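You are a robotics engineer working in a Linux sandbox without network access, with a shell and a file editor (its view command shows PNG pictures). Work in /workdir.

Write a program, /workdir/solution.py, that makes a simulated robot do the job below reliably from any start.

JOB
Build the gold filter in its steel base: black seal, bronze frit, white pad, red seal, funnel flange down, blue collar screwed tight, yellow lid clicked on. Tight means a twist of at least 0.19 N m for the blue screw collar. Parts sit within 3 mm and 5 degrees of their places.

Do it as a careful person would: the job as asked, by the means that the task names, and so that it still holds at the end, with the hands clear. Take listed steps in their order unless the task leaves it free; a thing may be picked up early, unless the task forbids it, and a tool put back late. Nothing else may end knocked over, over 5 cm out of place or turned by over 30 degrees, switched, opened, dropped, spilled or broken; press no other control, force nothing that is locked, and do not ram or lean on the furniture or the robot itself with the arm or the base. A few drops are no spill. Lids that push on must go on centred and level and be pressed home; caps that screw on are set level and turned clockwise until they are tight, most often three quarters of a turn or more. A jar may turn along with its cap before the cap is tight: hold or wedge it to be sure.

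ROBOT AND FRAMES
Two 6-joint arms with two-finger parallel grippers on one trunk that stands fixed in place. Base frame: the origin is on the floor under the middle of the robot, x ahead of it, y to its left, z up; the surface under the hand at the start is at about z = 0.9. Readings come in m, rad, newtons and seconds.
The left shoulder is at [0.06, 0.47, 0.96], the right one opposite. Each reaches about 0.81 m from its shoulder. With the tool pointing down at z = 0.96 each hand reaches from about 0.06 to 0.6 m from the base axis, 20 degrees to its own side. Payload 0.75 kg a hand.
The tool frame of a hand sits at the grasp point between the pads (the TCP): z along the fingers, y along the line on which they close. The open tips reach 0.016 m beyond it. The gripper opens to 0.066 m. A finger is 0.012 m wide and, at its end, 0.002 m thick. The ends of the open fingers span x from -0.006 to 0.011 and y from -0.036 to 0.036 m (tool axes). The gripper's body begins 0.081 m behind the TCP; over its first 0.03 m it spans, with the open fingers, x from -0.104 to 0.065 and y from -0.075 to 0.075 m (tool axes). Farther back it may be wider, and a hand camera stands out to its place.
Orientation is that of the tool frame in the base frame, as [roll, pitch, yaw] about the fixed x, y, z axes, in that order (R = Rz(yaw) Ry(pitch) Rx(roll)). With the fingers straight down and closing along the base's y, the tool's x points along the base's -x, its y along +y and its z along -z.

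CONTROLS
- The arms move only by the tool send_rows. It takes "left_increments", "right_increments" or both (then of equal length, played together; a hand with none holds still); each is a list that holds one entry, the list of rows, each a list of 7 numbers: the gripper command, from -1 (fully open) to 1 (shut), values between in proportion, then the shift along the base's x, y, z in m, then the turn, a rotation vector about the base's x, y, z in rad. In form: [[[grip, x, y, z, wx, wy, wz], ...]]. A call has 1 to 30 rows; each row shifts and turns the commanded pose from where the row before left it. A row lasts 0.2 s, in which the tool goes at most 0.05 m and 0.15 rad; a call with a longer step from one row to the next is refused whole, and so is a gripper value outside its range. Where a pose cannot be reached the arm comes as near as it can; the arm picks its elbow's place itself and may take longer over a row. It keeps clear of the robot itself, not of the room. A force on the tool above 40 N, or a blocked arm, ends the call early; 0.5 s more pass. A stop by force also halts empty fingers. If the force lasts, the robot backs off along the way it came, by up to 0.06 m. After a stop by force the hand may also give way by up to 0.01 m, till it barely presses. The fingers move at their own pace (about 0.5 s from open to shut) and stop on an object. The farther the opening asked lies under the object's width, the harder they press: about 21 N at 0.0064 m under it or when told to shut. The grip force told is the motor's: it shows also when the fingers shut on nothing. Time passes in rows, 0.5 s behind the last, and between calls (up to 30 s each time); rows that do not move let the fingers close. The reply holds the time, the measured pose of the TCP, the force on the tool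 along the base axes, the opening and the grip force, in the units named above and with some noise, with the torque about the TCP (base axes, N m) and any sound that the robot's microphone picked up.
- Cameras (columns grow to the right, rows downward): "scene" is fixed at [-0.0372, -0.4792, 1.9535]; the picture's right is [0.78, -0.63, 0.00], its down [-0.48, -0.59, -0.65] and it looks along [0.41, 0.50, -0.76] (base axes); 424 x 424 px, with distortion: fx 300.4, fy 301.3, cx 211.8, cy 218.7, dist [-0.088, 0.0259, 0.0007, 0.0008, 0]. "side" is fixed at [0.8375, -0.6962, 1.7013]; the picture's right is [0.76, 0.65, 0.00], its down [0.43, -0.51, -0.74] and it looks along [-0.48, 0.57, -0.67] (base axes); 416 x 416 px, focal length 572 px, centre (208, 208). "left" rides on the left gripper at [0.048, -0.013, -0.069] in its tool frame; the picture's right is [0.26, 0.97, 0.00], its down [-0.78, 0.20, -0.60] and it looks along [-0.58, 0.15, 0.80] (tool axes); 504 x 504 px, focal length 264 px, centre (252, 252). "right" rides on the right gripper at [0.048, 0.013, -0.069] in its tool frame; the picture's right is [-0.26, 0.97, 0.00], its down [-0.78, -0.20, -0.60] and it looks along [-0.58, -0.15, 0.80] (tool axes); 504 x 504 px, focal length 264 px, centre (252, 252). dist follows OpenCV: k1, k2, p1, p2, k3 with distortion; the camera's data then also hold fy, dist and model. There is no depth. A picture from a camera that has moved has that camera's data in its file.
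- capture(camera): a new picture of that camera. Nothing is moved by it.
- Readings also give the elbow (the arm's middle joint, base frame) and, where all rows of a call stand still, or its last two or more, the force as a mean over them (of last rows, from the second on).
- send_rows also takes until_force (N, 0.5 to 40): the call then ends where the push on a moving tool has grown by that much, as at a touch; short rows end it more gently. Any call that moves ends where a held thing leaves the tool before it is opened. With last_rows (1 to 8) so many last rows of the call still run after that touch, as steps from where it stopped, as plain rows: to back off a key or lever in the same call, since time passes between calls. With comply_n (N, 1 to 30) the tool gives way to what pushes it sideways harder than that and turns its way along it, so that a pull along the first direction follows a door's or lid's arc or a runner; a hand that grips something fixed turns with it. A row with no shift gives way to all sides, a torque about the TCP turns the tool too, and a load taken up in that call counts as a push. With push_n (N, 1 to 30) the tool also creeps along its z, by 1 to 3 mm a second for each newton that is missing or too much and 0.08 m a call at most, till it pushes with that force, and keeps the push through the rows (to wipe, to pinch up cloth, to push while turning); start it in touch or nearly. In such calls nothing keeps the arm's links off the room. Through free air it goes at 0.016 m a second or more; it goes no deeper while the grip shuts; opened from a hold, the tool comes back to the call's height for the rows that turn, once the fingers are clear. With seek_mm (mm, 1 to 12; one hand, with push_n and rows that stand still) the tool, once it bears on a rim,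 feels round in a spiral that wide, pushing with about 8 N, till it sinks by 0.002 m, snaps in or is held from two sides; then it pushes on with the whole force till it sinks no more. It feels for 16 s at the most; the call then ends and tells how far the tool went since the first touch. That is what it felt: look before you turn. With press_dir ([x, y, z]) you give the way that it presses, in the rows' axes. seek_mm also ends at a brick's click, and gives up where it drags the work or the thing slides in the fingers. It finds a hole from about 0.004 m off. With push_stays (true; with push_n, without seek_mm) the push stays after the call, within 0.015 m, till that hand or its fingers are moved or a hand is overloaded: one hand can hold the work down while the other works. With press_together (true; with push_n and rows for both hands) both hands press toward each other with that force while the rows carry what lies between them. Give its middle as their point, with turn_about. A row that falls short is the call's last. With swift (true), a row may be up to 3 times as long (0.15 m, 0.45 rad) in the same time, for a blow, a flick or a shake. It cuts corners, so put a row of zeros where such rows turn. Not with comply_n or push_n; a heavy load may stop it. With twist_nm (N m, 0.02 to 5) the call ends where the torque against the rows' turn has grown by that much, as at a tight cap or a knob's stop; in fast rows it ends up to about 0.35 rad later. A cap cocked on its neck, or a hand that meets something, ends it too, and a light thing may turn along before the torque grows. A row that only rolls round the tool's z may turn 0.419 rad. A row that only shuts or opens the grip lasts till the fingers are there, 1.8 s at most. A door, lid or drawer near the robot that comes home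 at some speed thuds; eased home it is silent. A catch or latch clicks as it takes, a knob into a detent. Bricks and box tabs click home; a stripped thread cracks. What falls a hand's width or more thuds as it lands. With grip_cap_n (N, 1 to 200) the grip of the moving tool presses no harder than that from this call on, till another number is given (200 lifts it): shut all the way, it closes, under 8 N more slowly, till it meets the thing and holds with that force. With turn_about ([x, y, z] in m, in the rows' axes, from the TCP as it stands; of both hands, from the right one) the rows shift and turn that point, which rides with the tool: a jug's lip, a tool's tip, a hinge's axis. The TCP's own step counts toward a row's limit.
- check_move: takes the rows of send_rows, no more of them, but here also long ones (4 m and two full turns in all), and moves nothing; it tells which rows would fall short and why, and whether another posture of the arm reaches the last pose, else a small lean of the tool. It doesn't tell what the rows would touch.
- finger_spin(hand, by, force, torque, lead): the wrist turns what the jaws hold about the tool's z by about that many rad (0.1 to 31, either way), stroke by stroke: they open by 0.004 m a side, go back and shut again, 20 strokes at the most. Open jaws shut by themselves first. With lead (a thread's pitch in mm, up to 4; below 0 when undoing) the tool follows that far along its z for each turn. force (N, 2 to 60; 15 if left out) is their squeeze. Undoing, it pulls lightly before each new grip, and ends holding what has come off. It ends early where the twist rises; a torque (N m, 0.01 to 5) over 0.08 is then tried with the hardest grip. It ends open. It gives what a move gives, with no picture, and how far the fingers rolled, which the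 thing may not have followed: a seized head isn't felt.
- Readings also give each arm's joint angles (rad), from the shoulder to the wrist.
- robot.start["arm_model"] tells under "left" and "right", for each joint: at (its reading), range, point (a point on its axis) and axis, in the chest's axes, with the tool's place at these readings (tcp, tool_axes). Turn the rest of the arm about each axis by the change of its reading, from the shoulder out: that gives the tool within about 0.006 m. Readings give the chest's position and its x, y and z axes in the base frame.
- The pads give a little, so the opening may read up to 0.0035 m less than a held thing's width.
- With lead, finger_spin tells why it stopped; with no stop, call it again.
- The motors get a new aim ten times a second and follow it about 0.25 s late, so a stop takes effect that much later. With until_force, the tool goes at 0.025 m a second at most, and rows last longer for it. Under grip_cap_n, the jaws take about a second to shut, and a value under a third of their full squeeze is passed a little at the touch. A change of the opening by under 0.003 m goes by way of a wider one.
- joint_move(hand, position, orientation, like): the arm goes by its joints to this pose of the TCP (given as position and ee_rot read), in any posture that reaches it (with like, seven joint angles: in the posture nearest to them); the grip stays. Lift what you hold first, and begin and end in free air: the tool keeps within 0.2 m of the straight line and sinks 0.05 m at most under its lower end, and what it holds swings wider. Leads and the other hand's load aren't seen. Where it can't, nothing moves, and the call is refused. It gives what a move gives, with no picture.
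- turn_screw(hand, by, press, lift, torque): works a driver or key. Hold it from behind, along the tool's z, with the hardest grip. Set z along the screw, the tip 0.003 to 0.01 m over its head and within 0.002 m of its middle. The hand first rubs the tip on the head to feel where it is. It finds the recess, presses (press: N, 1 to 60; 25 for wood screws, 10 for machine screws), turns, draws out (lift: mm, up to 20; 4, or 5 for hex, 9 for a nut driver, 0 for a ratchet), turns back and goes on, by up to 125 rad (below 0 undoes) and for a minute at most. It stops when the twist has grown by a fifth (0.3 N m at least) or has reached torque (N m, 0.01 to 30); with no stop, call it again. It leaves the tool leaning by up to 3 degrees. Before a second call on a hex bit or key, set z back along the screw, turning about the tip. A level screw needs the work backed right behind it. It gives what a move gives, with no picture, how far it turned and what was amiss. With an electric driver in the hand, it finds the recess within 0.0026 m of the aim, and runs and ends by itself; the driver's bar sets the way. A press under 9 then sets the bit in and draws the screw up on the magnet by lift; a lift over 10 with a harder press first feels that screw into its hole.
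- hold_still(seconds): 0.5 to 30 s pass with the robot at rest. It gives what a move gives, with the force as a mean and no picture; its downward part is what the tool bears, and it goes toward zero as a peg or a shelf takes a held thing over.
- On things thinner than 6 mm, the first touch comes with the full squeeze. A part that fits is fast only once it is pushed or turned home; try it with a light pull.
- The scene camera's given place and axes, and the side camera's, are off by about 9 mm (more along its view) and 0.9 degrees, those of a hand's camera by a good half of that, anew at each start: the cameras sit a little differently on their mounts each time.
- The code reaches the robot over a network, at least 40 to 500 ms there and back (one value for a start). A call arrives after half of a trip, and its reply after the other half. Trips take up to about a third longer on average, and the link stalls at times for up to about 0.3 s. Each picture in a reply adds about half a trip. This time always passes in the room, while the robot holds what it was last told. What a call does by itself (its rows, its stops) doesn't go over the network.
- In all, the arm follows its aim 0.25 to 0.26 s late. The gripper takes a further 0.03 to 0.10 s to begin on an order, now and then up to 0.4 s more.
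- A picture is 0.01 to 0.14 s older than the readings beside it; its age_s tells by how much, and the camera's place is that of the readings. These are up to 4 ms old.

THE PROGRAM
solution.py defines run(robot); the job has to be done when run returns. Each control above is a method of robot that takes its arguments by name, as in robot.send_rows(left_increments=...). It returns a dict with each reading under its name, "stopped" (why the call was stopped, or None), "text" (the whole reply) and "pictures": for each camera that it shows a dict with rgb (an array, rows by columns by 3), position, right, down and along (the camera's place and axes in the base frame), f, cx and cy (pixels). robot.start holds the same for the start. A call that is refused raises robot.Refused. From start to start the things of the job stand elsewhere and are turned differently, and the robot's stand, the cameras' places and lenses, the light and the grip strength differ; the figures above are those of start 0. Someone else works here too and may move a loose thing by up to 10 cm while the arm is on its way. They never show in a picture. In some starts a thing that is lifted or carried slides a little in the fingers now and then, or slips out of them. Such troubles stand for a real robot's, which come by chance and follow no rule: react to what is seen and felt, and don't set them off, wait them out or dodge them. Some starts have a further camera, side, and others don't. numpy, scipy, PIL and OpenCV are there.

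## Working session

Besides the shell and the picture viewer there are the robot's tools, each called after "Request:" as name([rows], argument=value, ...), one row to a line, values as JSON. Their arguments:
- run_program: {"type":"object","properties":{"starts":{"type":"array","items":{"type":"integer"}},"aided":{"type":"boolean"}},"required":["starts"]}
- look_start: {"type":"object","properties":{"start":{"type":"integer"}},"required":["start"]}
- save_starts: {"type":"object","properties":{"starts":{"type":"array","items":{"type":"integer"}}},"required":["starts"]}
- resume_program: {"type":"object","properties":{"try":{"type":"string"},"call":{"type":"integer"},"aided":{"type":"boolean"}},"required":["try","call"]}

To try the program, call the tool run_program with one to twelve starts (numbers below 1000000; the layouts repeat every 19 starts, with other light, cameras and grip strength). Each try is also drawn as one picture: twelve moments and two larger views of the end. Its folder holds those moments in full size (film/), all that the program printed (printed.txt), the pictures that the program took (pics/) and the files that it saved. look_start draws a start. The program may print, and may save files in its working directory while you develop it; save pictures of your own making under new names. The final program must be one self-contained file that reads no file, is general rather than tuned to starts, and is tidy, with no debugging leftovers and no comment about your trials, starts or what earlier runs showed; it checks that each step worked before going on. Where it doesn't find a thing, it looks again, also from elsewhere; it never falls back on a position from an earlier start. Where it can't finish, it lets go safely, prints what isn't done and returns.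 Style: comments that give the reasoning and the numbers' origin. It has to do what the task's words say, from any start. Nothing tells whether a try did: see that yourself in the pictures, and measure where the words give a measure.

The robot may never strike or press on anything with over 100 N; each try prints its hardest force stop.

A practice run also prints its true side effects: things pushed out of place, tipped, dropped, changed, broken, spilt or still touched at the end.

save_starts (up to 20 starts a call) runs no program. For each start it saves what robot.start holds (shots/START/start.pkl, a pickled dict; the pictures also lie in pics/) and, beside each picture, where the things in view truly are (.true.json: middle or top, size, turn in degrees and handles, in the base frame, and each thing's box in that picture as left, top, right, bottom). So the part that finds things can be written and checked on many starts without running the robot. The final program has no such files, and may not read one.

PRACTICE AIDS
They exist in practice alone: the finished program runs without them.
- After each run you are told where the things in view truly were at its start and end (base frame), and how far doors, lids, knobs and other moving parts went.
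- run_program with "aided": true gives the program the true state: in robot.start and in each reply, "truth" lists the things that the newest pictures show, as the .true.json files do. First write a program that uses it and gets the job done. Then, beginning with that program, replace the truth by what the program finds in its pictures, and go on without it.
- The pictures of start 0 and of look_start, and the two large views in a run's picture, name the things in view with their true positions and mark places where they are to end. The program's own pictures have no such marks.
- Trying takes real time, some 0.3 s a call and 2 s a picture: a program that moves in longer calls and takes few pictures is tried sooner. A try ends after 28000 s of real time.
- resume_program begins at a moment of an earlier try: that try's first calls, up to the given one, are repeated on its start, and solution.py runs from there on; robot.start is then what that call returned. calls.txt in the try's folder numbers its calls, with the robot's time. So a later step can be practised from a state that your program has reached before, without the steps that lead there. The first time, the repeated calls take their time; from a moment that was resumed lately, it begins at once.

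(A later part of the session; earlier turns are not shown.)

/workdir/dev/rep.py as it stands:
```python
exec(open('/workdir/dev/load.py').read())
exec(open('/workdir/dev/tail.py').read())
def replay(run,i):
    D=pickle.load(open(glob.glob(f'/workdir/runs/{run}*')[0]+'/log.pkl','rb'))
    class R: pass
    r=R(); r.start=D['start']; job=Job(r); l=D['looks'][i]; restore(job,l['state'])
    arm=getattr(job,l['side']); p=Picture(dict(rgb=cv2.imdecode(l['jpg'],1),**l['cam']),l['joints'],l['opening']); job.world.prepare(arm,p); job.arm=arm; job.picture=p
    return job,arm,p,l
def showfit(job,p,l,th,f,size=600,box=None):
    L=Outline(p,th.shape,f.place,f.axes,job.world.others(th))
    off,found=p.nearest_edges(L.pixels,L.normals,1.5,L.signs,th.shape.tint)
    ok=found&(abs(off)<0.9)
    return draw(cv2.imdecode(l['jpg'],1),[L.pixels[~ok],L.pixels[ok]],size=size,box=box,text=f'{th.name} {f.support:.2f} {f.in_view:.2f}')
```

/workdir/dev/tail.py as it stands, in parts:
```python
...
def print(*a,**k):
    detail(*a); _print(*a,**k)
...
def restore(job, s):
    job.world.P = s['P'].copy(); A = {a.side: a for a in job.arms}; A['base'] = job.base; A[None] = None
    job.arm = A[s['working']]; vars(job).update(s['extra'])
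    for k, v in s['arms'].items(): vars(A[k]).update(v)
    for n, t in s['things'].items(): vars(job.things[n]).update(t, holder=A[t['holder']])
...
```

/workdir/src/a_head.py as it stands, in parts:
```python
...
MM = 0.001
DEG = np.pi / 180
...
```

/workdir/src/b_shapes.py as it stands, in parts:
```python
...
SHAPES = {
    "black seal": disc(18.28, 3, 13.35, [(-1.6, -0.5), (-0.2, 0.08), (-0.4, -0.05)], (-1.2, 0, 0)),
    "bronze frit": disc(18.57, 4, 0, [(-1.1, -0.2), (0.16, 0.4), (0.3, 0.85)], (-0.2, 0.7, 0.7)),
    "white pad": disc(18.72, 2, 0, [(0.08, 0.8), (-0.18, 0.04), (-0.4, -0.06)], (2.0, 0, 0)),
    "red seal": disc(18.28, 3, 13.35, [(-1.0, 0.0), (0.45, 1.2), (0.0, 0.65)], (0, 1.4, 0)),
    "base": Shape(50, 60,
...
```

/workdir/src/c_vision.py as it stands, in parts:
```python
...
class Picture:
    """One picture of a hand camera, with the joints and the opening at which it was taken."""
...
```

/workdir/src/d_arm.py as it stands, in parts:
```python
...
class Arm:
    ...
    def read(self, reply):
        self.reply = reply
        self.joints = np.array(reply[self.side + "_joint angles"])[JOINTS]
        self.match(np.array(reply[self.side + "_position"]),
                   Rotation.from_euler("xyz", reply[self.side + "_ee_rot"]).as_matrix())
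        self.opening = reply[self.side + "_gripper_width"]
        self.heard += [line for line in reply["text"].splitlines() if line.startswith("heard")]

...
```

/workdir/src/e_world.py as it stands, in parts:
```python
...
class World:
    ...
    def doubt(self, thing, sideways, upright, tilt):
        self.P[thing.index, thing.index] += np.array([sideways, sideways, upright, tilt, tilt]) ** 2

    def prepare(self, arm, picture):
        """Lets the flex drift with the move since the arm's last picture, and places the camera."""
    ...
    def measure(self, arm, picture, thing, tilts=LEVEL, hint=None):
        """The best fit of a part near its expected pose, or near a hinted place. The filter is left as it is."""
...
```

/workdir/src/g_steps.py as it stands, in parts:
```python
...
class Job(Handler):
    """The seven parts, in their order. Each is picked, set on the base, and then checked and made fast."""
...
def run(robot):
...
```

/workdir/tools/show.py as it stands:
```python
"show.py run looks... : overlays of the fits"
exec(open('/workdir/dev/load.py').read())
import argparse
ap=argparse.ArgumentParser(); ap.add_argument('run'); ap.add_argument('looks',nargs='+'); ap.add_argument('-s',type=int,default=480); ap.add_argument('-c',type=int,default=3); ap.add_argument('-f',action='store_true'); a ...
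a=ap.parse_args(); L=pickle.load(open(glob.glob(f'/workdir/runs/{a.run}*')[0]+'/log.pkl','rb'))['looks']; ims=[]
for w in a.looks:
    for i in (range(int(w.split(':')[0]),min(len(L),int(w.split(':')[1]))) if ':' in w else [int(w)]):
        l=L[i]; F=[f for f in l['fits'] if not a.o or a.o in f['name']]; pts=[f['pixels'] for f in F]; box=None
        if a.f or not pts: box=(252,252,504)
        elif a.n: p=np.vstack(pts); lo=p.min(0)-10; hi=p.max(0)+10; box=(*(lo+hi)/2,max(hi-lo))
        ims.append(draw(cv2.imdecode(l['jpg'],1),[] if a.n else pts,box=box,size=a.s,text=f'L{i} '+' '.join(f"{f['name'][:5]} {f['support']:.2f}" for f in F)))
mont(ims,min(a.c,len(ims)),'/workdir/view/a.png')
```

```bash
cd /workdir && grep -n "L[0-9]* .*black seal\|PLAN\|MARK\|grip_cap" runs/036_start54/detail.txt | cut -c1-220 | head -40
```

```text
18:  [8] L2 l black seal  view 1.00 sup 1.00 surp 1.0 [-1.5  0.5  4. ] [-0.4  0. ]  TRUE [0.365, 0.063, 0.916] yaw -89.0 tilt 0
26:  [8] L3 l black seal  view 1.00 sup 1.00 surp 0.9 [-0.7  0.1  1.8] [-0.2  0.1]  TRUE [0.365, 0.063, 0.916] yaw -89.0 tilt 0
30:MARK 'black seal' call 8 t 17.1 {}
31:PLAN black seal right tilt 20 heading 61
34:  [11] L4 r black seal  view 1.00 sup 0.93 surp 0.9 [ 1.9 -2.7  2.4] [-0.1 -0.3]  TRUE [0.365, 0.063, 0.916] yaw -89.0 tilt 0
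36:  [13] L5 r black seal  view 1.00 sup 0.92 surp 0.4 [ 0.1  0.1 -0.2] [-0.2 -0. ]  TRUE [0.365, 0.063, 0.916] yaw -89.0 tilt 0
39:  [16] L6 r black seal  view 1.00 sup 0.85 surp 0.4 [ 0.2 -0.1 -0.1] [-0.1 -0. ]  TRUE [0.365, 0.063, 0.916] yaw -89.0 tilt 0
46:  [23] L7 r black seal  view 1.00 sup 0.90 surp 0.4 [ 0.1 -0.1 -0.1] [-0.1  0. ]  TRUE [0.365, 0.063, 0.916] yaw -89.0 tilt 0
50:  [27] L8 r black seal  view 1.00 sup 0.81 surp 0.7 [0.  0.2 0.2] [0. 0.]  TRUE [0.365, 0.063, 0.916] yaw -89.0 tilt 0
51:   [28] send_rows r 1 {'grip_cap_n': 8} p [0.3623, 0.0667, 0.9306] F [-1.3, -1.2, 0.2] Mz 0.01 w 0.0363
53:  [30] L9 r black seal  view 0.90 sup 0.58 surp 0.5 [ 0.2  0.4 -0.1] [0.  0.3] over [-115.5  109.6   41.5] 0.6 TRUE [-114.  109.   41.] tilt 0
54:  [30] L9 r black seal  view 0.90 sup 0.60 surp 0.2 [ 0.2  0.4 -0.1] [0.1 0.2] over [-115.5  109.6   41.5] 0.6 TRUE [-114.  109.   41.] tilt 0
55:MARK 'carry black seal' call 30 t 56.0 {}
58:  [32] L10 r black seal  view 0.90 sup 0.52 surp 0.4 [ 0.1  0.  -0.1] [-0.1  0. ] over [ 4.3 -1.4 97.7] 1.1 TRUE [ 5. -2. 96.] tilt 1
59:  [32] L10 r black seal  view 0.89 sup 0.57 surp 0.5 [-0.9 -0.7  0.9] [ 0.3 -0.3] over [ 4.3 -1.4 97.7] 1.1 TRUE [ 5. -2. 96.] tilt 1
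61:MARK 'recover black seal' call 32 t 59.6 {}
73:  [40] L11 l black seal  view 1.00 sup 1.00 surp 1.3 [-4.2 -0.9  9.9] [ 0.1 -0.5]  TRUE [0.365, 0.065, 0.916] yaw -89.0 tilt 0
77:PLAN black seal right tilt 20 heading 61
80:  [43] L12 r black seal  view 1.00 sup 0.97 surp 0.3 [ 0.4 -1.5 -0.3] [-0.3  0.3]  TRUE [0.365, 0.065, 0.916] yaw -89.0 tilt 0
81:PLAN black seal right tilt 20 heading 61
83:  [45] L13 r black seal  view 1.00 sup 0.96 surp 0.5 [0.4 0.1 0.2] [-0.  -0.1]  TRUE [0.365, 0.065, 0.916] yaw -89.0 tilt 0
85:  [47] L14 r black seal  view 1.00 sup 0.89 surp 0.6 [ 0.3  0.5 -0.1] [-0.  -0.1]  TRUE [0.365, 0.065, 0.916] yaw -89.0 tilt 0
88:  [50] L15 r black seal  view 1.00 sup 0.85 surp 0.4 [-0.2  0.1 -0.2] [-0. -0.]  TRUE [0.365, 0.065, 0.916] yaw -89.0 tilt 0
90:  [52] L16 r black seal  view 1.00 sup 0.86 surp 0.5 [0.2 0.  0.1] [-0. -0.]  TRUE [0.365, 0.065, 0.916] yaw -89.0 tilt 0
91:   [53] send_rows r 1 {'grip_cap_n': 8} p [0.3627, 0.0686, 0.9282] F [-0.4, -1.6, -0.2] Mz 0.01 w 0.0363
93:  [55] L17 r black seal  view 0.87 sup 0.53 surp 2.0 [0.4 0.5 1.1] [-2.3 -4.3] over [-114.8  108.7   41.8] 0.4 TRUE [-115.  109.   42.] tilt 5
94:  [55] L17 r black seal  view 0.87 sup 0.56 surp 0.7 [0.4 0.5 1.1] [-2.3 -4.3] over [-114.8  108.7   41.8] 0.4 TRUE [-115.  109.   42.] tilt 5
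96:MARK 'recover black seal+' call 55 t 103.4 {}
109:  [64] L18 l black seal  view 1.00 sup 1.00 surp 1.1 [-3.3 -0.3  8.6] [ 0.7 -0.7]  TRUE [0.364, 0.066, 0.916] yaw -89.0 tilt 0
113:PLAN black seal right tilt 20 heading 61
116:  [67] L19 r black seal  view 1.00 sup 0.99 surp 0.3 [ 0.4 -1.3  0.4] [-0.3  0.2]  TRUE [0.364, 0.066, 0.916] yaw -89.0 tilt 0
117:PLAN black seal right tilt 20 heading 61
119:  [69] L20 r black seal  view 1.00 sup 1.00 surp 0.2 [ 0.2 -0.1 -0. ] [-0. -0.]  TRUE [0.364, 0.066, 0.916] yaw -89.0 tilt 0
121:  [71] L21 r black seal  view 1.00 sup 0.90 surp 0.3 [ 0.2  0.1 -0.3] [ 0.1 -0. ]  TRUE [0.364, 0.066, 0.916] yaw -89.0 tilt 0
125:  [75] L22 r black seal  view 1.00 sup 0.85 surp 0.7 [0.2 0.3 0.1] [ 0.  -0.1]  TRUE [0.364, 0.066, 0.916] yaw -89.0 tilt 0
128:  [78] L23 r black seal  view 1.00 sup 0.89 surp 0.7 [-0.2  0.  -0. ] [-0.1  0. ]  TRUE [0.364, 0.066, 0.916] yaw -89.0 tilt 0
129:   [79] send_rows r 1 {'grip_cap_n': 8} p [0.362, 0.0702, 0.9318] F [-1.1, -1.0, -0.3] Mz 0.02 w 0.0363
131:  [81] L24 r black seal  view 0.90 sup 0.59 surp 0.7 [ 0.3  0.6 -0.2] [-0.2  0.1] over [-116.5  109.6   41.1] 0.4 TRUE [-116.  110.   39.] tilt 0
132:  [81] L24 r black seal  view 0.90 sup 0.59 surp 0.2 [ 0.3  0.6 -0.2] [-0.2  0. ] over [-116.5  109.6   41.1] 0.4 TRUE [-116.  110.   39.] tilt 0
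134:MARK 'recover black seal++' call 81 t 151.4 {}
```

```bash
cd /workdir && grep -n -B14 -A22 "slipped out" runs/036_start47/detail.txt | cut -c1-240; echo; grep -n -B12 -A6 "trying again" runs/036_start49/detail.txt | cut -c1-240
```

```text
78-   [37] send_rows l 9  p [0.4054, 0.1766, 1.0027] F [0.4, -0.3, 0.8] Mz -0.02 w 0.066
79-  [38] L14 l bronze frit view 1.00 sup 0.92 surp 1.2 [-3.2 -3.9 -0.3] [-0.4  0.3]  TRUE [0.404, 0.169, 0.917] yaw -117.0 tilt 0
80-   [39] send_rows l 4  p [0.3995, 0.1763, 0.947] F [-0.2, 0.4, 1.4] Mz -0.09 w 0.066
81-  [40] L15 l bronze frit view 1.00 sup 1.00 surp 0.3 [ 0.2 -0.2  0.5] [-0.  -0.1]  TRUE [0.404, 0.169, 0.917] yaw -117.0 tilt 0
82-   [41] send_rows l 3  p [0.3986, 0.1722, 0.9344] F [0.7, 0.6, 1.8] Mz 0.0 w 0.066
83-   [42] send_rows l 5  p [0.4006, 0.1725, 0.9337] F [-0.8, 0.7, 0.2] Mz -0.02 w 0.066
84-   [43] send_rows l 3  p [0.3969, 0.1722, 0.9209] F [0.2, -0.5, 1.7] Mz -0.09 w 0.066
85-  [44] L16 l bronze frit view 1.00 sup 1.00 surp 0.6 [0.1 0.  0.5] [ 0. -0.]  TRUE [0.404, 0.169, 0.917] yaw -117.0 tilt 0
86-   [45] send_rows l 5  p [0.3996, 0.1736, 0.9192] F [-3.6, 1.6, -0.1] Mz 0.07 w 0.066
87-   [46] send_rows l 5  p [0.4014, 0.1728, 0.9218] F [1.4, -0.1, -3.0] Mz 0.01 w 0.066
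88-   [47] send_rows l 5  p [0.4011, 0.1719, 0.924] F [2.7, -1.1, -2.1] Mz -0.08 w 0.066
89-  [48] L17 l bronze frit view 1.00 sup 1.00 surp 0.6 [-0.1 -0.2  0. ] [ 0. -0.]  TRUE [0.404, 0.169, 0.917] yaw -117.0 tilt 0
90-   [49] send_rows l 1 {'grip_cap_n': 8} p [0.4018, 0.1721, 0.9249] F [-0.9, 0.3, 0.2] Mz 0.03 w 0.036
91-   [50] send_rows l 5  p [0.4032, 0.1714, 0.95] F [-0.8, 0.0, 0.0] Mz 0.03 w 0.017 stopped in row 5 (left hand): the held thing left the tool; the commanded pose is now the measured one
92:bronze frit: it slipped out of the fingers; trying again
93-MARK 'recover bronze frit' call 50 t 78.4 {}
94-   [51] send_rows l 1  p [0.4032, 0.1715, 0.95] F [-0.9, 0.9, 0.0] Mz 0.03 w 0.066
95-   [52] send_rows l 4  p [0.4076, 0.1701, 1.0122] F [0.4, -1.3, -2.3] Mz 0.05 w 0.066
96-   [53] send_rows l 13  p [0.331, 0.174, 1.1146] F [-2.6, 2.5, -2.3] Mz -0.03 w 0.066
97-  [54] L18 l collar      view 0.00 sup 0.00 surp 0.0 [0. 0. 0.] [0. 0.]  TRUE [0.505, -0.125, 0.91] yaw 103.0 tilt 0
98-  [54] L18 l red seal    view 1.00 sup 1.00 surp 0.3 [0.4 1.7 0.1] [ 0.1 -0. ]  TRUE [0.436, 0.233, 0.916] yaw -117.0 tilt 0
99-  [54] L18 l bronze frit view 1.00 sup 1.00 surp 0.2 [-0.3  0.7  1.6] [-0.3  2.3]  TRUE [0.403, 0.166, 0.917] yaw -115.0 tilt 0
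100-  [54] L18 l lid         view 0.00 sup 0.00 surp 0.0 [0. 0. 0.] [0. 0.]  TRUE [0.373, -0.154, 0.906] yaw -64.0 tilt 0
101-  [54] L18 l base        view 0.32 sup 0.76 surp 1.6 [ 1.8  1.9 -1.2] [-0.2  0.1]  TRUE [0.477, 0.005, 0.93] yaw 67.0 tilt 0
102-  [54] L18 l white pad   view 1.00 sup 1.00 surp 1.3 [ 0.2 -0.9 -0.8] [-0.2  0. ]  TRUE [0.372, 0.266, 0.916] yaw -117.0 tilt 0
103-  [54] L18 l funnel      view 1.00 sup 0.89 surp 1.1 [-1.1 -0.1 -0.4] [ 0.2 -0.1]  TRUE [0.347, 0.076, 0.93] yaw -80.0 tilt 0
104-PLAN bronze frit left tilt 32 heading -25
105-   [55] send_rows l 8  p [0.4069, 0.1713, 0.9789] F [0.2, -0.4, 1.5] Mz 0.0 w 0.066
106-  [56] L19 l bronze frit view 1.00 sup 1.00 surp 0.9 [-2.9 -1.8  5.1] [-0.1 -0.7]  TRUE [0.403, 0.166, 0.917] yaw -115.0 tilt 0
107-PLAN bronze frit left tilt 32 heading -26
108-   [57] send_rows l 2  p [0.4076, 0.1727, 0.983] F [3.7, -2.5, -0.7] Mz 0.01 w 0.066
109-  [58] L20 l bronze frit view 1.00 sup 1.00 surp 0.5 [-0.   0.4 -0.1] [-0.1  0.1]  TRUE [0.403, 0.166, 0.917] yaw -115.0 tilt 0
110-   [59] send_rows l 3  p [0.4042, 0.174, 0.9493] F [-0.2, -0.7, 1.0] Mz 0.03 w 0.066
111-  [60] L21 l bronze frit view 1.00 sup 0.95 surp 0.4 [ 0.4 -0.1  0.4] [0. 0.]  TRUE [0.403, 0.166, 0.917] yaw -115.0 tilt 0
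112-   [61] send_rows l 5  p [0.405, 0.1715, 0.9362] F [1.0, -0.5, 1.3] Mz 0.05 w 0.066
113-   [62] send_rows l 3  p [0.4043, 0.1712, 0.9228] F [0.8, -1.6, 2.2] Mz 0.08 w 0.066
114-  [63] L22 l bronze frit view 1.00 sup 1.00 surp 1.2 [0.1 0.1 1. ] [-0.   0.1]  TRUE [0.403, 0.166, 0.917] yaw -115.0 tilt 0

556-   [359] send_rows r 5  p [0.4227, -0.017, 0.9914] F [-4.5, -5.1, -0.8] Mz -0.01 w 0.0659
557-   [360] send_rows r 4  p [0.4239, -0.0184, 0.9548] F [7.0, 8.7, 1.8] Mz -0.01 w 0.0659
558-   [361] send_rows r 6  p [0.4223, -0.0172, 0.9751] F [-1.3, -1.2, -1.6] Mz -0.01 w 0.0659
559-   [362] send_rows r 5  p [0.421, -0.017, 0.9705] F [-4.3, -4.6, -0.8] Mz 0.0 w 0.0659
560-   [363] send_rows r 5  p [0.4221, -0.0177, 0.9702] F [-5.1, -7.8, -2.5] Mz 0.02 w 0.0659
561-   [364] send_rows r 5  p [0.4221, -0.0163, 0.9642] F [4.9, 5.1, 2.3] Mz 0.04 w 0.0659
562-   [365] send_rows r 5  p [0.4213, -0.0173, 0.9702] F [-3.9, -5.5, -2.9] Mz -0.01 w 0.0659
563-   [366] send_rows r 5  p [0.4238, -0.0161, 0.9749] F [-5.4, -6.4, -2.0] Mz 0.02 w 0.0659
564-   [367] send_rows r 1 {'grip_cap_n': 200} p [0.4222, -0.0153, 0.9745] F [0.9, 0.8, 7.0] Mz 0.01 w 0.0554
565-   [368] send_rows r 17 {'twist_nm': 0.3, 'push_n': 5} p [0.4265, -0.0159, 0.9765] F [-7.2, -10.2, 7.4] Mz 0.1 w 0.0554
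566-STROKE 540 [0.05, 0.06, 0.09, 0.03, 0.03, 0.08, 0.05, 0.09, 0.07, 0.08, 0.1, 0.05, 0.1, 0.03, 0.1, 0.08, 0.04, 0.06, 0.03, 0.04, 0.09, 0.1, 0.06, 0.1, 0.09, 0.09]
567-   [369] send_rows r 1  p [0.4271, -0.0157, 0.9642] F [-0.1, 1.6, 1.8] Mz -0.03 w 0.0659
568:collar: the right arm does not reach [ 0.424 -0.021  0.975]; trying again
569-MARK 'recover collar' call 369 t 624.8 {}
570-   [370] send_rows r 1  p [0.4271, -0.0157, 0.964] F [1.2, 1.4, 1.0] Mz -0.02 w 0.0659
571-MARK 'secure collar+' call 370 t 625.9 {}
572-   [371] send_rows r 7  p [0.4084, -0.0271, 0.9992] F [1.4, 1.3, -3.2] Mz 0.02 w 0.0659
573-  [372] L86 r base        view 0.95 sup 0.79 surp 1.0 [2.6 1.5 0.5] [0.2 0. ]  TRUE [0.434, -0.021, 0.93] yaw -87.0 tilt 0
574-  [372] L86 r funnel      view 0.87 sup 0.88 surp 1.8 [ 0.1  0.  -0.3] [-0.5  0. ] over [-0.2 -0.5 57. ] 0.0 TRUE [-0. -0. 56.] tilt 0
--
638-collar: turned by 743 degrees, twist 0.59 N m
639-MARK 'lid' call 423 t 715.3 {}
640-PLAN lid right tilt 20 heading 21
641-   [424] send_rows r 17  p [0.4199, -0.334, 0.9927] F [0.1, 0.0, 1.6] Mz -0.02 w 0.0659
642-  [425] L91 r lid         view 1.00 sup 0.94 surp 1.1 [-2.3  3.   0.8] [ 0.3 -0.1]  TRUE [0.417, -0.33, 0.906] yaw 110.0 tilt 0
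643-   [426] send_rows r 4  p [0.4141, -0.3286, 0.9457] F [0.5, -0.2, 1.5] Mz -0.02 w 0.0659
644-  [427] L92 r lid         view 1.00 sup 0.97 surp 0.8 [0.4 0.4 0.1] [-0.2 -0.2]  TRUE [0.417, -0.33, 0.906] yaw 110.0 tilt 0
645-   [428] send_rows r 5  p [0.414, -0.327, 0.9326] F [0.3, -0.4, 1.2] Mz 0.02 w 0.0659
646-   [429] send_rows r 5  p [0.4158, -0.3278, 0.9324] F [-1.6, -1.4, 0.8] Mz -0.01 w 0.0659
647-   [430] send_rows r 3  p [0.4128, -0.3288, 0.919] F [-1.5, -1.2, 7.9] Mz 0.13 w 0.0659
648-  [431] L93 r lid         view 1.00 sup 0.89 surp 0.7 [0.3 0.2 0.3] [-0.1 -0. ]  TRUE [0.417, -0.33, 0.906] yaw 110.0 tilt 0
649-   [432] send_rows r 5  p [0.4141, -0.3288, 0.9193] F [-11.8, -4.6, 12.3] Mz -0.35 w 0.0659
650:lid: the hand is up against something; trying again
651-MARK 'recover lid' call 432 t 730.5 {}
652-   [433] send_rows r 1  p [0.4142, -0.3288, 0.9194] F [-10.5, -4.4, 10.4] Mz -0.29 w 0.0659
653-PLAN lid right tilt 20 heading -9
654-   [434] send_rows r 6  p [0.4219, -0.3252, 0.9857] F [0.2, 1.0, -1.7] Mz 0.01 w 0.0659
655-  [435] L94 r lid         view 1.00 sup 0.91 surp 0.8 [-1.6  1.5  0.5] [-0.  0.]  TRUE [0.417, -0.33, 0.906] yaw 110.0 tilt 0
656-   [436] send_rows r 3  p [0.417, -0.3254, 0.9472] F [0.9, 0.0, 1.6] Mz -0.06 w 0.0659
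```

```bash
cd /workdir && python tools/show.py 036_start54 9 10 17 -s 420 -c 3 && cp view/a.png view/b.png && python tools/show.py 036_start54 9 10 17 -s 420 -c 3 -n && python - <<'EOF'
import cv2,numpy as np
cv2.imwrite('/workdir/view/a.png',np.vstack([cv2.imread('/workdir/view/b.png'),cv2.imread('/workdir/view/a.png')]))
EOF
grep -n -B14 -A12 "base is not where" runs/036_start47/detail.txt | cut -c1-240
```

```text
122-   [69] send_rows l 12  p [0.4931, 0.0045, 1.0099] F [-4.6, 5.6, -1.8] Mz -0.02 w 0.036
123-  [70] L25 l base        view 0.83 sup 0.88 surp 1.1 [-0.3  0.1  1.7] [0.2 0.1]  TRUE [0.477, 0.005, 0.93] yaw 67.0 tilt 0
124-  [70] L25 l bronze frit view 0.72 sup 1.00 surp 0.9 [-0.1  0.2  0.2] [ 0.2 -0.2] over [  2.9  -0.4 100.5] 0.4 TRUE [  3.   0. 101.] tilt 0
125-  [70] L25 l bronze frit view 0.72 sup 1.00 surp 0.2 [-0.3  0.4  0.4] [ 0.3 -0.2] over [  2.9  -0.4 100.5] 0.4 TRUE [  3.   0. 101.] tilt 0
126-   [71] send_rows l 3  p [0.4901, 0.0035, 0.9892] F [3.5, -3.4, 1.1] Mz 0.02 w 0.036
127-  [72] L26 l base        view 0.76 sup 0.77 surp 0.6 [-0.1  0.3 -0.3] [-0.  0.]  TRUE [0.477, 0.005, 0.93] yaw 67.0 tilt 0
128-  [72] L26 l bronze frit view 0.72 sup 1.00 surp 1.0 [-0.  -0.1  0. ] [-0.4 -0.3] over [ 0.1 -0.9 79.1] 0.4 TRUE [-0. -1. 79.] tilt 1
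129-  [72] L26 l bronze frit view 0.72 sup 1.00 surp 0.1 [ 0.  -0.1  0. ] [-0.5 -0.5] over [ 0.1 -0.9 79.1] 0.4 TRUE [-0. -1. 79.] tilt 1
130-MARK 'above bronze frit' call 72 t 106.9 {'heading': np.float64(-0.8219558535212801)}
131-   [73] send_rows l 3  p [0.4898, 0.0031, 0.9756] F [3.6, -3.2, 1.1] Mz -0.01 w 0.036
132-   [74] send_rows l 5  p [0.4898, 0.0049, 0.9725] F [4.1, -4.1, 1.5] Mz 0.0 w 0.036
133-   [75] send_rows l 5  p [0.49, 0.0045, 0.9726] F [1.1, -1.6, 3.7] Mz -0.02 w 0.036
134-  [76] L27 l base        view 0.67 sup 0.56 surp 1.2 [ 0.  -0.1  0. ] [-0.2 -0.1]  TRUE [0.477, 0.005, 0.93] yaw 67.0 tilt 0
135-  [76] L27 l base        view 0.67 sup 0.60 surp 1.2 [ 0.  -0.1  0.1] [-0.2 -0.1]  TRUE [0.477, 0.005, 0.93] yaw 67.0 tilt 0
136:bronze frit: the base is not where it was; trying again
137-MARK 'recover bronze frit+' call 76 t 111.9 {}
138-   [77] send_rows l 4  p [0.4903, 0.0035, 1.0053] F [-5.4, 5.9, -1.3] Mz 0.05 w 0.036
139-   [78] send_rows l 10  p [0.3211, 0.0276, 1.1023] F [1.4, -1.5, -0.4] Mz -0.01 w 0.036
140-  [79] L28 l collar      view 0.00 sup 0.00 surp 0.0 [ 2.5  5.7 -0.4] [0.3 0. ]  TRUE [0.505, -0.125, 0.91] yaw 103.0 tilt 0
141-  [79] L28 l red seal    view 1.00 sup 1.00 surp 0.7 [1.6 2.5 1.3] [ 0.  -0.1]  TRUE [0.436, 0.233, 0.916] yaw -117.0 tilt 0
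142-  [79] L28 l lid         view 1.00 sup 0.93 surp 0.9 [ 0.6  1.5 -4.4] [0.4 0. ]  TRUE [0.373, -0.154, 0.906] yaw -64.0 tilt 0
143-  [79] L28 l white pad   view 1.00 sup 1.00 surp 0.4 [-0.2 -0.   0.1] [-0.  0.]  TRUE [0.372, 0.266, 0.916] yaw -117.0 tilt 0
144-  [79] L28 l funnel      view 1.00 sup 0.81 surp 0.8 [-0.2 -0.1  0.1] [-0.  -0.1]  TRUE [0.347, 0.076, 0.93] yaw -80.0 tilt 0
145-   [80] send_rows l 5  p [0.297, 0.0663, 1.0954] F [3.8, -7.6, 2.7] Mz -0.01 w 0.036
146-  [81] L29 l collar      view 0.00 sup 0.00 surp 0.0 [0. 0. 0.] [0. 0.]  TRUE [0.505, -0.125, 0.91] yaw 103.0 tilt 0
147-  [81] L29 l red seal    view 0.00 sup 0.00 surp 0.0 [0. 0. 0.] [0. 0.]  TRUE [0.436, 0.233, 0.916] yaw -117.0 tilt 0
148-  [81] L29 l lid         view 0.60 sup 0.90 surp 0.3 [ 0.6 -0.1 -0.1] [-0.1 -0. ]  TRUE [0.373, -0.154, 0.906] yaw -64.0 tilt 0
```

View /workdir/view/a.png

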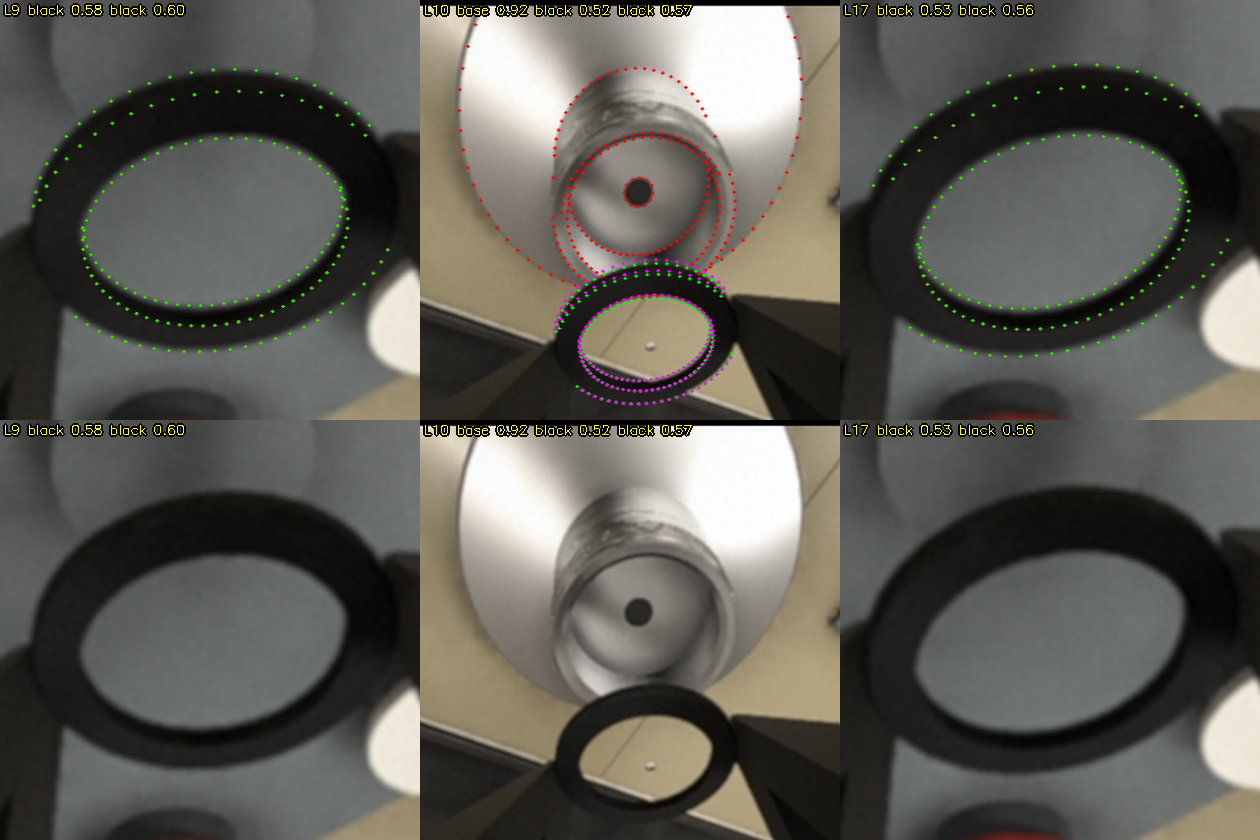

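```bash
cd /workdir && nproc && cat > dev/sup.py <<'EOF'
"support of true and of displaced fits, by part and by context"
exec(open('/workdir/dev/rep.py').read())
from multiprocessing import Pool
def one(run):
    D=pickle.load(open(run+'/log.pkl','rb')); out=[]; rng=np.random.default_rng(0)
    class R: pass
    r=R(); r.start=D['start']; job=Job(r)
    for i,l in enumerate(D['looks']):
        if i<4: continue
        names=[]
        for f in l['fits']:
            if f['name'] not in names: names.append(f['name'])
        if len(names)>4: continue
        restore(job,l['state'])
        for t in job.things.values(): t.place=t.place.copy()
        arm=getattr(job,l['side']); p=Picture(dict(rgb=cv2.imdecode(l['jpg'],1),**l['cam']),l['joints'],l['opening']); job.world.prepare(arm,p)
        for n in names:
            th=job.things[n]; f=max([f for f in l['fits'] if f['name']==n],key=lambda f:f['support'])
            ctx='held' if th.holder in job.arms else 'onbase' if th.holder is job.base else 'loose'
            bad=None
            if th.known and rng.random()<0.5:
                keep=th.place.copy(); P=job.world.P.copy(); a=rng.uniform(0,6.28)
                th.place=keep+(np.array([np.cos(a),np.sin(a),0])*rng.uniform(0.025,0.07))
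                job.world.doubt(th,*((3*MM,3*MM,8*DEG) if ctx!='loose' else (6*MM if n=='base' else 2*MM,0,0)))
                g=job.world.measure(arm,p,th); th.place=keep; job.world.P=P
                if g.in_view>0.12 and g.surprise<6 and np.linalg.norm(g.place-f['place'])>0.006: bad=(g.support,g.in_view)
            out.append((run[-12:],i,n,ctx,f['support'],f['in_view'],bad))
    return out
if __name__=='__main__':
    runs=[r for k in sys.argv[1:] for r in sorted(glob.glob(f'/workdir/runs/{k}*')) if glob.glob(r+'/log.pkl')]
    with Pool(3) as P: O=sum(P.map(one,runs),[])
    pickle.dump(O,open('/tmp/sup.pkl','wb'))
    for ctx in ('loose','held','onbase'):
        for n in SHAPES:
            S=np.array([o[4] for o in O if o[2]==n and o[3]==ctx and o[5]>0.12]); B=np.array([o[6][0] for o in O if o[2]==n and o[3]==ctx and o[6]])
            if len(S): print('%-6s %-11s n=%4d true'%(ctx,n,len(S)),np.sort(S)[:5].round(2),np.percentile(S,[2,10,50]).round(2),' false n=%d'%len(B),len(B) and np.percentile(B,[50,90,98]).round(2),np.sort(B)[-3:].round(2))
EOF
time python dev/sup.py 030 031 036
```

```text
2
loose  black seal  n= 125 true [0.74 0.78 0.78 0.81 0.83] [0.8  0.86 0.98]  false n=34 [0.2  0.27 0.36] [0.29 0.35 0.38]
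loose  bronze frit n=  86 true [0.89 0.92 0.92 0.93 0.94] [0.92 0.95 1.  ]  false n=40 [0.19 0.34 0.41] [0.38 0.38 0.54]
loose  white pad   n=  80 true [0.87 0.89 0.89 0.89 0.89] [0.89 0.9  0.95]  false n=46 [0.16 0.33 0.39] [0.38 0.39 0.39]
loose  red seal    n=  77 true [0.73 0.75 0.77 0.82 0.84] [0.76 0.87 0.97]  false n=36 [0.14 0.25 0.31] [0.27 0.3  0.33]
loose  base        n=1012 true [0.42 0.48 0.52 0.55 0.57] [0.66 0.74 0.85]  false n=470 [0.27 0.39 0.5 ] [0.55 0.58 0.58]
loose  funnel      n=  90 true [0.05 0.09 0.73 0.74 0.75] [0.59 0.79 0.86]  false n=41 [0.15 0.24 0.27] [0.26 0.27 0.31]
loose  collar      n=  80 true [0.81 0.81 0.85 0.86 0.87] [0.83 0.9  0.96]  false n=29 [0.13 0.24 0.28] [0.27 0.28 0.29]
loose  lid         n=  93 true [0.19 0.8  0.84 0.85 0.86] [0.84 0.9  0.96]  false n=42 [0.15 0.22 0.25] [0.24 0.24 0.29]
held   black seal  n=  92 true [0.54 0.56 0.57 0.57 0.59] [0.57 0.62 0.88]  false n=22 [0.22 0.35 0.4 ] [0.35 0.38 0.41]
held   bronze frit n=  88 true [0.35 0.85 0.85 0.88 0.89] [0.85 0.93 0.98]  false n=40 [0.39 0.67 0.73] [0.7  0.72 0.78]
held   white pad   n=  87 true [0.69 0.71 0.74 0.74 0.74] [0.73 0.78 0.92]  false n=50 [0.28 0.65 0.79] [0.77 0.79 0.8 ]
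held   red seal    n=  88 true [0.67 0.7  0.71 0.73 0.8 ] [0.71 0.85 0.96]  false n=35 [0.26 0.42 0.49] [0.47 0.48 0.51]
held   funnel      n= 114 true [0.63 0.63 0.65 0.66 0.66] [0.65 0.72 0.84]  false n=52 [0.23 0.45 0.69] [0.51 0.69 0.7 ]
held   collar      n= 207 true [0.84 0.84 0.85 0.88 0.88] [0.88 0.93 0.98]  false n=101 [0.27 0.42 0.6 ] [0.6  0.67 0.68]
held   lid         n= 134 true [0.83 0.84 0.85 0.85 0.85] [0.85 0.89 0.95]  false n=61 [0.32 0.48 0.65] [0.61 0.67 0.74]
onbase funnel      n= 530 true [0.22 0.24 0.32 0.44 0.45] [0.52 0.71 0.84]  false n=273 [0.25 0.36 0.46] [0.6  0.62 0.74]
onbase collar      n= 358 true [0.86 0.86 0.87 0.87 0.88] [0.89 0.93 0.97]  false n=171 [0.27 0.41 0.5 ] [0.51 0.56 0.64]
onbase lid         n=  25 true [0.87 0.88 0.89 0.9  0.91] [0.87 0.9  0.95]  false n=9 [0.23 0.3  0.34] [0.28 0.28 0.35]
real	1m3.399s
user	1m51.523s
sys	0m7.258s
```

```bash
cd /workdir && sed -n '/MARK .secure collar. /,/recover collar/p' runs/036_start49/detail.txt | cut -c1-190 | grep -v "send_rows r [3-6]  p" | head -90
```

```text
MARK 'secure collar' call 273 t 446.7 {}
   [274] send_rows r 7  p [0.4121, -0.0249, 1.0237] F [1.1, 1.0, -1.5] Mz -0.02 w 0.0659
  [275] L79 r base        view 0.71 sup 0.80 surp 0.6 [-0.4 -0.3 -0.7] [-0.1  0. ]  TRUE [0.427, -0.023, 0.93] yaw -87.0 tilt 0
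  [275] L79 r funnel      view 0.87 sup 0.79 surp 0.9 [-0.  -0.1  0.4] [ 0.1 -0. ] over [-0.5 -0.6 57. ] 0.2 TRUE [-0. -0. 56.] tilt 0
  [275] L79 r collar      view 0.50 sup 0.96 surp 0.7 [-0.2 -0.2  0.8] [-0.1  0.1] over [-0. -0. 54.] 0.0 TRUE [-0. -0. 54.] tilt 0
   [276] send_rows r 9  p [0.4056, -0.0327, 1.0281] F [-4.4, -6.4, -2.9] Mz 0.01 w 0.0659
  [277] L80 r base        view 1.00 sup 0.77 surp 0.7 [ 0.7 -0.2  1.2] [0.1 0.1]  TRUE [0.427, -0.023, 0.93] yaw -87.0 tilt 0
  [277] L80 r funnel      view 0.86 sup 0.80 surp 2.9 [ 0.2 -0.1 -1. ] [ 0.1 -0.4] over [-0.5 -0.7 57. ] 0.2 TRUE [-0. -0. 56.] tilt 0
  [277] L80 r collar      view 0.49 sup 1.00 surp 0.6 [ 0.1 -0.  -0.1] [ 0.1 -0. ] over [-0.2 -0.2 54.8] 0.1 TRUE [-0. -0. 54.] tilt 0
   [282] send_rows r 1 {'grip_cap_n': 200} p [0.4171, -0.0163, 0.9755] F [4.0, 5.0, 0.0] Mz -0.01 w 0.0553
   [283] send_rows r 17 {'twist_nm': 0.3, 'push_n': 5} p [0.42, -0.0179, 0.9771] F [-6.3, -9.3, 7.7] Mz 0.1 w 0.0553
STROKE 91 []
   [284] send_rows r 1  p [0.419, -0.0173, 0.9665] F [-2.6, -4.4, -0.2] Mz 0.02 w 0.0659
   [285] send_rows r 19  p [0.4153, -0.0148, 0.9759] F [-5.3, -6.3, -2.2] Mz -0.01 w 0.0659
  [286] L81 r base        view 0.89 sup 0.74 surp 0.9 [0.9 0.5 0.1] [ 0.2 -0.1]  TRUE [0.428, -0.023, 0.93] yaw -88.0 tilt 0
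  [286] L81 r funnel      view 0.76 sup 0.71 surp 1.4 [0.3 0.2 0.1] [ 0. -0.] over [-0.5 -0.7 57. ] 0.1 TRUE [-0. -1. 56.] tilt 0
  [286] L81 r collar      view 0.44 sup 0.87 surp 0.9 [-0.3 -0.2 -0.2] [0.1 0. ] over [-0.1 -0.1 54.7] 0.0 TRUE [-0. -1. 54.] tilt 0
   [292] send_rows r 1 {'grip_cap_n': 200} p [0.4178, -0.0173, 0.9754] F [3.9, 4.1, 0.4] Mz 0.04 w 0.0553
   [293] send_rows r 17 {'twist_nm': 0.3, 'push_n': 5} p [0.4179, -0.0176, 0.9757] F [-3.7, -4.8, -0.3] Mz -0.04 w 0.0553 stopped in row 4 (right hand): the torque grew by the amount asked; 
   [294] send_rows r 3 {'push_n': 5} p [0.4183, -0.0176, 0.9757] F [3.0, 3.4, 7.5] Mz 0.05 w 0.0553
   [295] send_rows r 3 {'push_n': 5} p [0.4182, -0.0175, 0.9759] F [-3.3, -2.2, 2.8] Mz 0.06 w 0.0553
   [296] send_rows r 3 {'push_n': 5} p [0.4184, -0.0175, 0.976] F [2.8, 3.0, 11.1] Mz 0.09 w 0.0553
   [297] send_rows r 3 {'push_n': 5} p [0.4186, -0.0175, 0.9761] F [3.1, 3.6, 10.0] Mz 0.03 w 0.0553
   [298] send_rows r 3 {'push_n': 5} p [0.4189, -0.0175, 0.9764] F [2.9, 2.2, 9.6] Mz 0.03 w 0.0553
   [299] send_rows r 3 {'push_n': 5} p [0.419, -0.0176, 0.9767] F [-1.9, -3.0, 0.4] Mz 0.08 w 0.0553
   [300] send_rows r 3 {'push_n': 5} p [0.4192, -0.0176, 0.9768] F [-1.3, -0.3, 10.5] Mz 0.05 w 0.0553
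   [301] send_rows r 3 {'push_n': 5} p [0.4192, -0.0177, 0.977] F [-4.2, -7.4, 2.1] Mz 0.09 w 0.0553
   [302] send_rows r 3 {'push_n': 5} p [0.4194, -0.0177, 0.9771] F [-4.3, -4.9, 7.7] Mz 0.07 w 0.0553
   [303] send_rows r 3 {'push_n': 5} p [0.4195, -0.0178, 0.9773] F [-6.7, -7.3, 7.4] Mz 0.08 w 0.0553
   [304] send_rows r 3 {'push_n': 5} p [0.4196, -0.0178, 0.9774] F [-6.2, -8.8, 6.8] Mz 0.1 w 0.0553
   [305] send_rows r 3 {'push_n': 5} p [0.42, -0.0177, 0.9774] F [-3.2, -3.7, 9.4] Mz 0.05 w 0.0553
   [306] send_rows r 3 {'push_n': 5} p [0.42, -0.0177, 0.9774] F [-5.7, -8.4, 6.3] Mz 0.1 w 0.0553
STROKE 178 [0.05, 0.06, 0.09, 0.03, 0.03, 0.08, 0.05, 0.09, 0.07, 0.08, 0.1, 0.05, 0.1]
   [307] send_rows r 1  p [0.4204, -0.0184, 0.9678] F [-5.2, -7.6, -2.5] Mz 0.05 w 0.0659
   [308] send_rows r 19  p [0.4179, -0.0159, 0.9806] F [-2.3, -1.6, 0.3] Mz -0.03 w 0.0659
  [309] L82 r base        view 0.89 sup 0.66 surp 0.8 [-0.4 -0.7  0.4] [-0.  -0.1]  TRUE [0.429, -0.023, 0.93] yaw -88.0 tilt 0
  [309] L82 r funnel      view 0.83 sup 0.76 surp 4.1 [ 0.9  0.5 -0.5] [-0.1 -0. ] over [-0.4 -0.6 57. ] 0.1 TRUE [-0. -1. 56.] tilt 0
  [309] L82 r collar      view 0.44 sup 0.94 surp 0.7 [ 0.2  0.1 -0.6] [-0. -0.] over [-0.2 -0.3 54.5] 0.1 TRUE [-0. -1. 53.] tilt 0
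   [314] send_rows r 1 {'grip_cap_n': 200} p [0.4182, -0.0173, 0.9721] F [5.3, 6.1, -0.1] Mz 0.09 w 0.0552
   [315] send_rows r 17 {'twist_nm': 0.3, 'push_n': 5} p [0.4208, -0.0175, 0.974] F [-8.8, -10.6, 6.9] Mz 0.14 w 0.0552
STROKE 270 [0.05, 0.06, 0.09, 0.03, 0.03, 0.08, 0.05, 0.09, 0.07, 0.08, 0.1, 0.05, 0.1]
   [316] send_rows r 1  p [0.422, -0.0182, 0.9622] F [-3.7, -5.7, -1.4] Mz 0.02 w 0.0659
   [317] send_rows r 19  p [0.4196, -0.0159, 0.9722] F [-5.3, -7.1, -2.2] Mz -0.06 w 0.0659
  [318] L83 r base        view 0.96 sup 0.77 surp 1.6 [ 1.6  1.1 -0.1] [ 0.1 -0.2]  TRUE [0.43, -0.023, 0.93] yaw -87.0 tilt 0
  [318] L83 r funnel      view 0.82 sup 0.68 surp 1.8 [0.2 0.1 0.4] [ 0.1 -0.2] over [-0.2 -0.6 56.9] 0.1 TRUE [-0.  1. 56.] tilt 0
  [318] L83 r collar      view 0.43 sup 0.93 surp 1.0 [-0.3 -0.3 -0.4] [-0.1 -0. ] over [ 0.  -0.2 53.9] 0.1 TRUE [-0.  1. 53.] tilt 0
   [327] send_rows r 1 {'grip_cap_n': 200} p [0.4196, -0.0163, 0.9715] F [7.8, 9.0, 1.3] Mz 0.02 w 0.055
   [328] send_rows r 17 {'twist_nm': 0.3, 'push_n': 5} p [0.4196, -0.0176, 0.9718] F [-4.1, -4.9, 0.1] Mz -0.03 w 0.055 stopped in row 5 (right hand): the torque grew by the amount asked; th
   [329] send_rows r 3 {'push_n': 5} p [0.42, -0.0176, 0.9717] F [2.5, 3.6, 10.9] Mz 0.03 w 0.055
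   [330] send_rows r 3 {'push_n': 5} p [0.4201, -0.0176, 0.972] F [-1.6, -3.0, 1.6] Mz 0.1 w 0.055
   [331] send_rows r 3 {'push_n': 5} p [0.4205, -0.0176, 0.9721] F [0.9, 0.8, 11.0] Mz 0.08 w 0.0552
   [332] send_rows r 3 {'push_n': 5} p [0.4205, -0.0176, 0.9723] F [-2.8, -5.1, 1.2] Mz 0.04 w 0.0552
   [333] send_rows r 3 {'push_n': 5} p [0.4207, -0.0176, 0.9725] F [-3.9, -5.1, 8.7] Mz 0.06 w 0.0552
   [334] send_rows r 3 {'push_n': 5} p [0.4208, -0.0176, 0.9728] F [-2.4, -4.6, 8.6] Mz 0.03 w 0.0552
   [335] send_rows r 3 {'push_n': 5} p [0.4209, -0.0176, 0.973] F [-7.8, -8.4, 2.7] Mz 0.04 w 0.0552
   [336] send_rows r 3 {'push_n': 5} p [0.4211, -0.0177, 0.9731] F [-5.2, -7.0, 7.0] Mz 0.09 w 0.0552
   [337] send_rows r 3 {'push_n': 5} p [0.4212, -0.0176, 0.9733] F [-6.8, -10.1, 7.7] Mz 0.1 w 0.0552
   [338] send_rows r 3 {'push_n': 5} p [0.4215, -0.0176, 0.9732] F [-5.4, -7.3, 7.6] Mz 0.06 w 0.0552
   [339] send_rows r 3 {'push_n': 5} p [0.4217, -0.0176, 0.9733] F [-7.9, -10.0, 7.2] Mz 0.1 w 0.0552
   [340] send_rows r 3 {'push_n': 5} p [0.4219, -0.0175, 0.9734] F [-7.9, -10.5, 6.3] Mz 0.09 w 0.0552
   [341] send_rows r 3 {'push_n': 5} p [0.422, -0.0177, 0.9734] F [-8.2, -9.3, 7.9] Mz 0.09 w 0.0552
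STROKE 359 [0.05, 0.06, 0.09, 0.03, 0.03, 0.08, 0.05, 0.09, 0.07, 0.08, 0.1, 0.05, 0.1, 0.03, 0.1, 0.08, 0.04, 0.06, 0.03, 0.04, 0.09, 0.1, 0.06, 0.1, 0.09, 0.09]
   [342] send_rows r 1  p [0.4227, -0.0175, 0.966] F [1.2, 0.6, 0.9] Mz -0.02 w 0.0659
   [343] send_rows r 19  p [0.4191, -0.0147, 0.9769] F [-5.3, -6.1, -2.1] Mz -0.04 w 0.0659
  [344] L84 r base        view 0.87 sup 0.69 surp 0.7 [ 0.7 -0.3 -0.2] [ 0.1 -0. ]  TRUE [0.43, -0.023, 0.93] yaw -88.0 tilt 0
  [344] L84 r funnel      view 0.80 sup 0.67 surp 0.9 [ 0.2  0.2 -0.1] [-0.  0.] over [-0.2 -0.5 57. ] 0.0 TRUE [ 1. -1. 56.] tilt 0
  [344] L84 r collar      view 0.44 sup 0.92 surp 0.3 [-0.  -0.  -0.6] [ 0.1 -0. ] over [-0.2 -0.4 53.6] 0.1 TRUE [-0. -1. 52.] tilt 0
   [353] send_rows r 1 {'grip_cap_n': 200} p [0.4207, -0.0167, 0.9702] F [3.2, 3.5, 6.6] Mz 0.01 w 0.055
   [354] send_rows r 17 {'twist_nm': 0.3, 'push_n': 5} p [0.4224, -0.0179, 0.9722] F [-4.6, -7.9, 5.8] Mz 0.09 w 0.055
STROKE 450 [0.05, 0.06, 0.09, 0.03, 0.03, 0.08, 0.05, 0.09, 0.07, 0.08, 0.1, 0.05, 0.1, 0.03, 0.1, 0.08, 0.04, 0.06, 0.03, 0.04, 0.09, 0.1, 0.06, 0.1, 0.09, 0.09]
   [355] send_rows r 1  p [0.4226, -0.0181, 0.9611] F [-6.0, -7.5, -1.0] Mz 0.02 w 0.0659
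   [356] send_rows r 19  p [0.4205, -0.0163, 0.9715] F [-5.4, -7.4, -2.4] Mz -0.06 w 0.0659
  [357] L85 r base        view 0.96 sup 0.80 surp 1.0 [ 1.1  0.1 -0.2] [ 0.1 -0.1]  TRUE [0.431, -0.023, 0.93] yaw -88.0 tilt 0
  [357] L85 r funnel      view 0.80 sup 0.74 surp 1.4 [0.1 0.2 0.2] [ 0.  -0.1] over [-0.2 -0.5 57. ] 0.1 TRUE [-0.  0. 56.] tilt 0
  [357] L85 r collar      view 0.44 sup 0.91 surp 0.4 [-0.1 -0.1 -0.4] [-0.1  0.1] over [-0.2 -0.4 53. ] 0.1 TRUE [-0.  0. 52.] tilt 0
   [367] send_rows r 1 {'grip_cap_n': 200} p [0.4222, -0.0153, 0.9745] F [0.9, 0.8, 7.0] Mz 0.01 w 0.0554
   [368] send_rows r 17 {'twist_nm': 0.3, 'push_n': 5} p [0.4265, -0.0159, 0.9765] F [-7.2, -10.2, 7.4] Mz 0.1 w 0.0554
STROKE 540 [0.05, 0.06, 0.09, 0.03, 0.03, 0.08, 0.05, 0.09, 0.07, 0.08, 0.1, 0.05, 0.1, 0.03, 0.1, 0.08, 0.04, 0.06, 0.03, 0.04, 0.09, 0.1, 0.06, 0.1, 0.09, 0.09]
   [369] send_rows r 1  p [0.4271, -0.0157, 0.9642] F [-0.1, 1.6, 1.8] Mz -0.03 w 0.0659
collar: the right arm does not reach [ 0.424 -0.021  0.975]; trying again
MARK 'recover collar' call 369 t 624.8 {}
```

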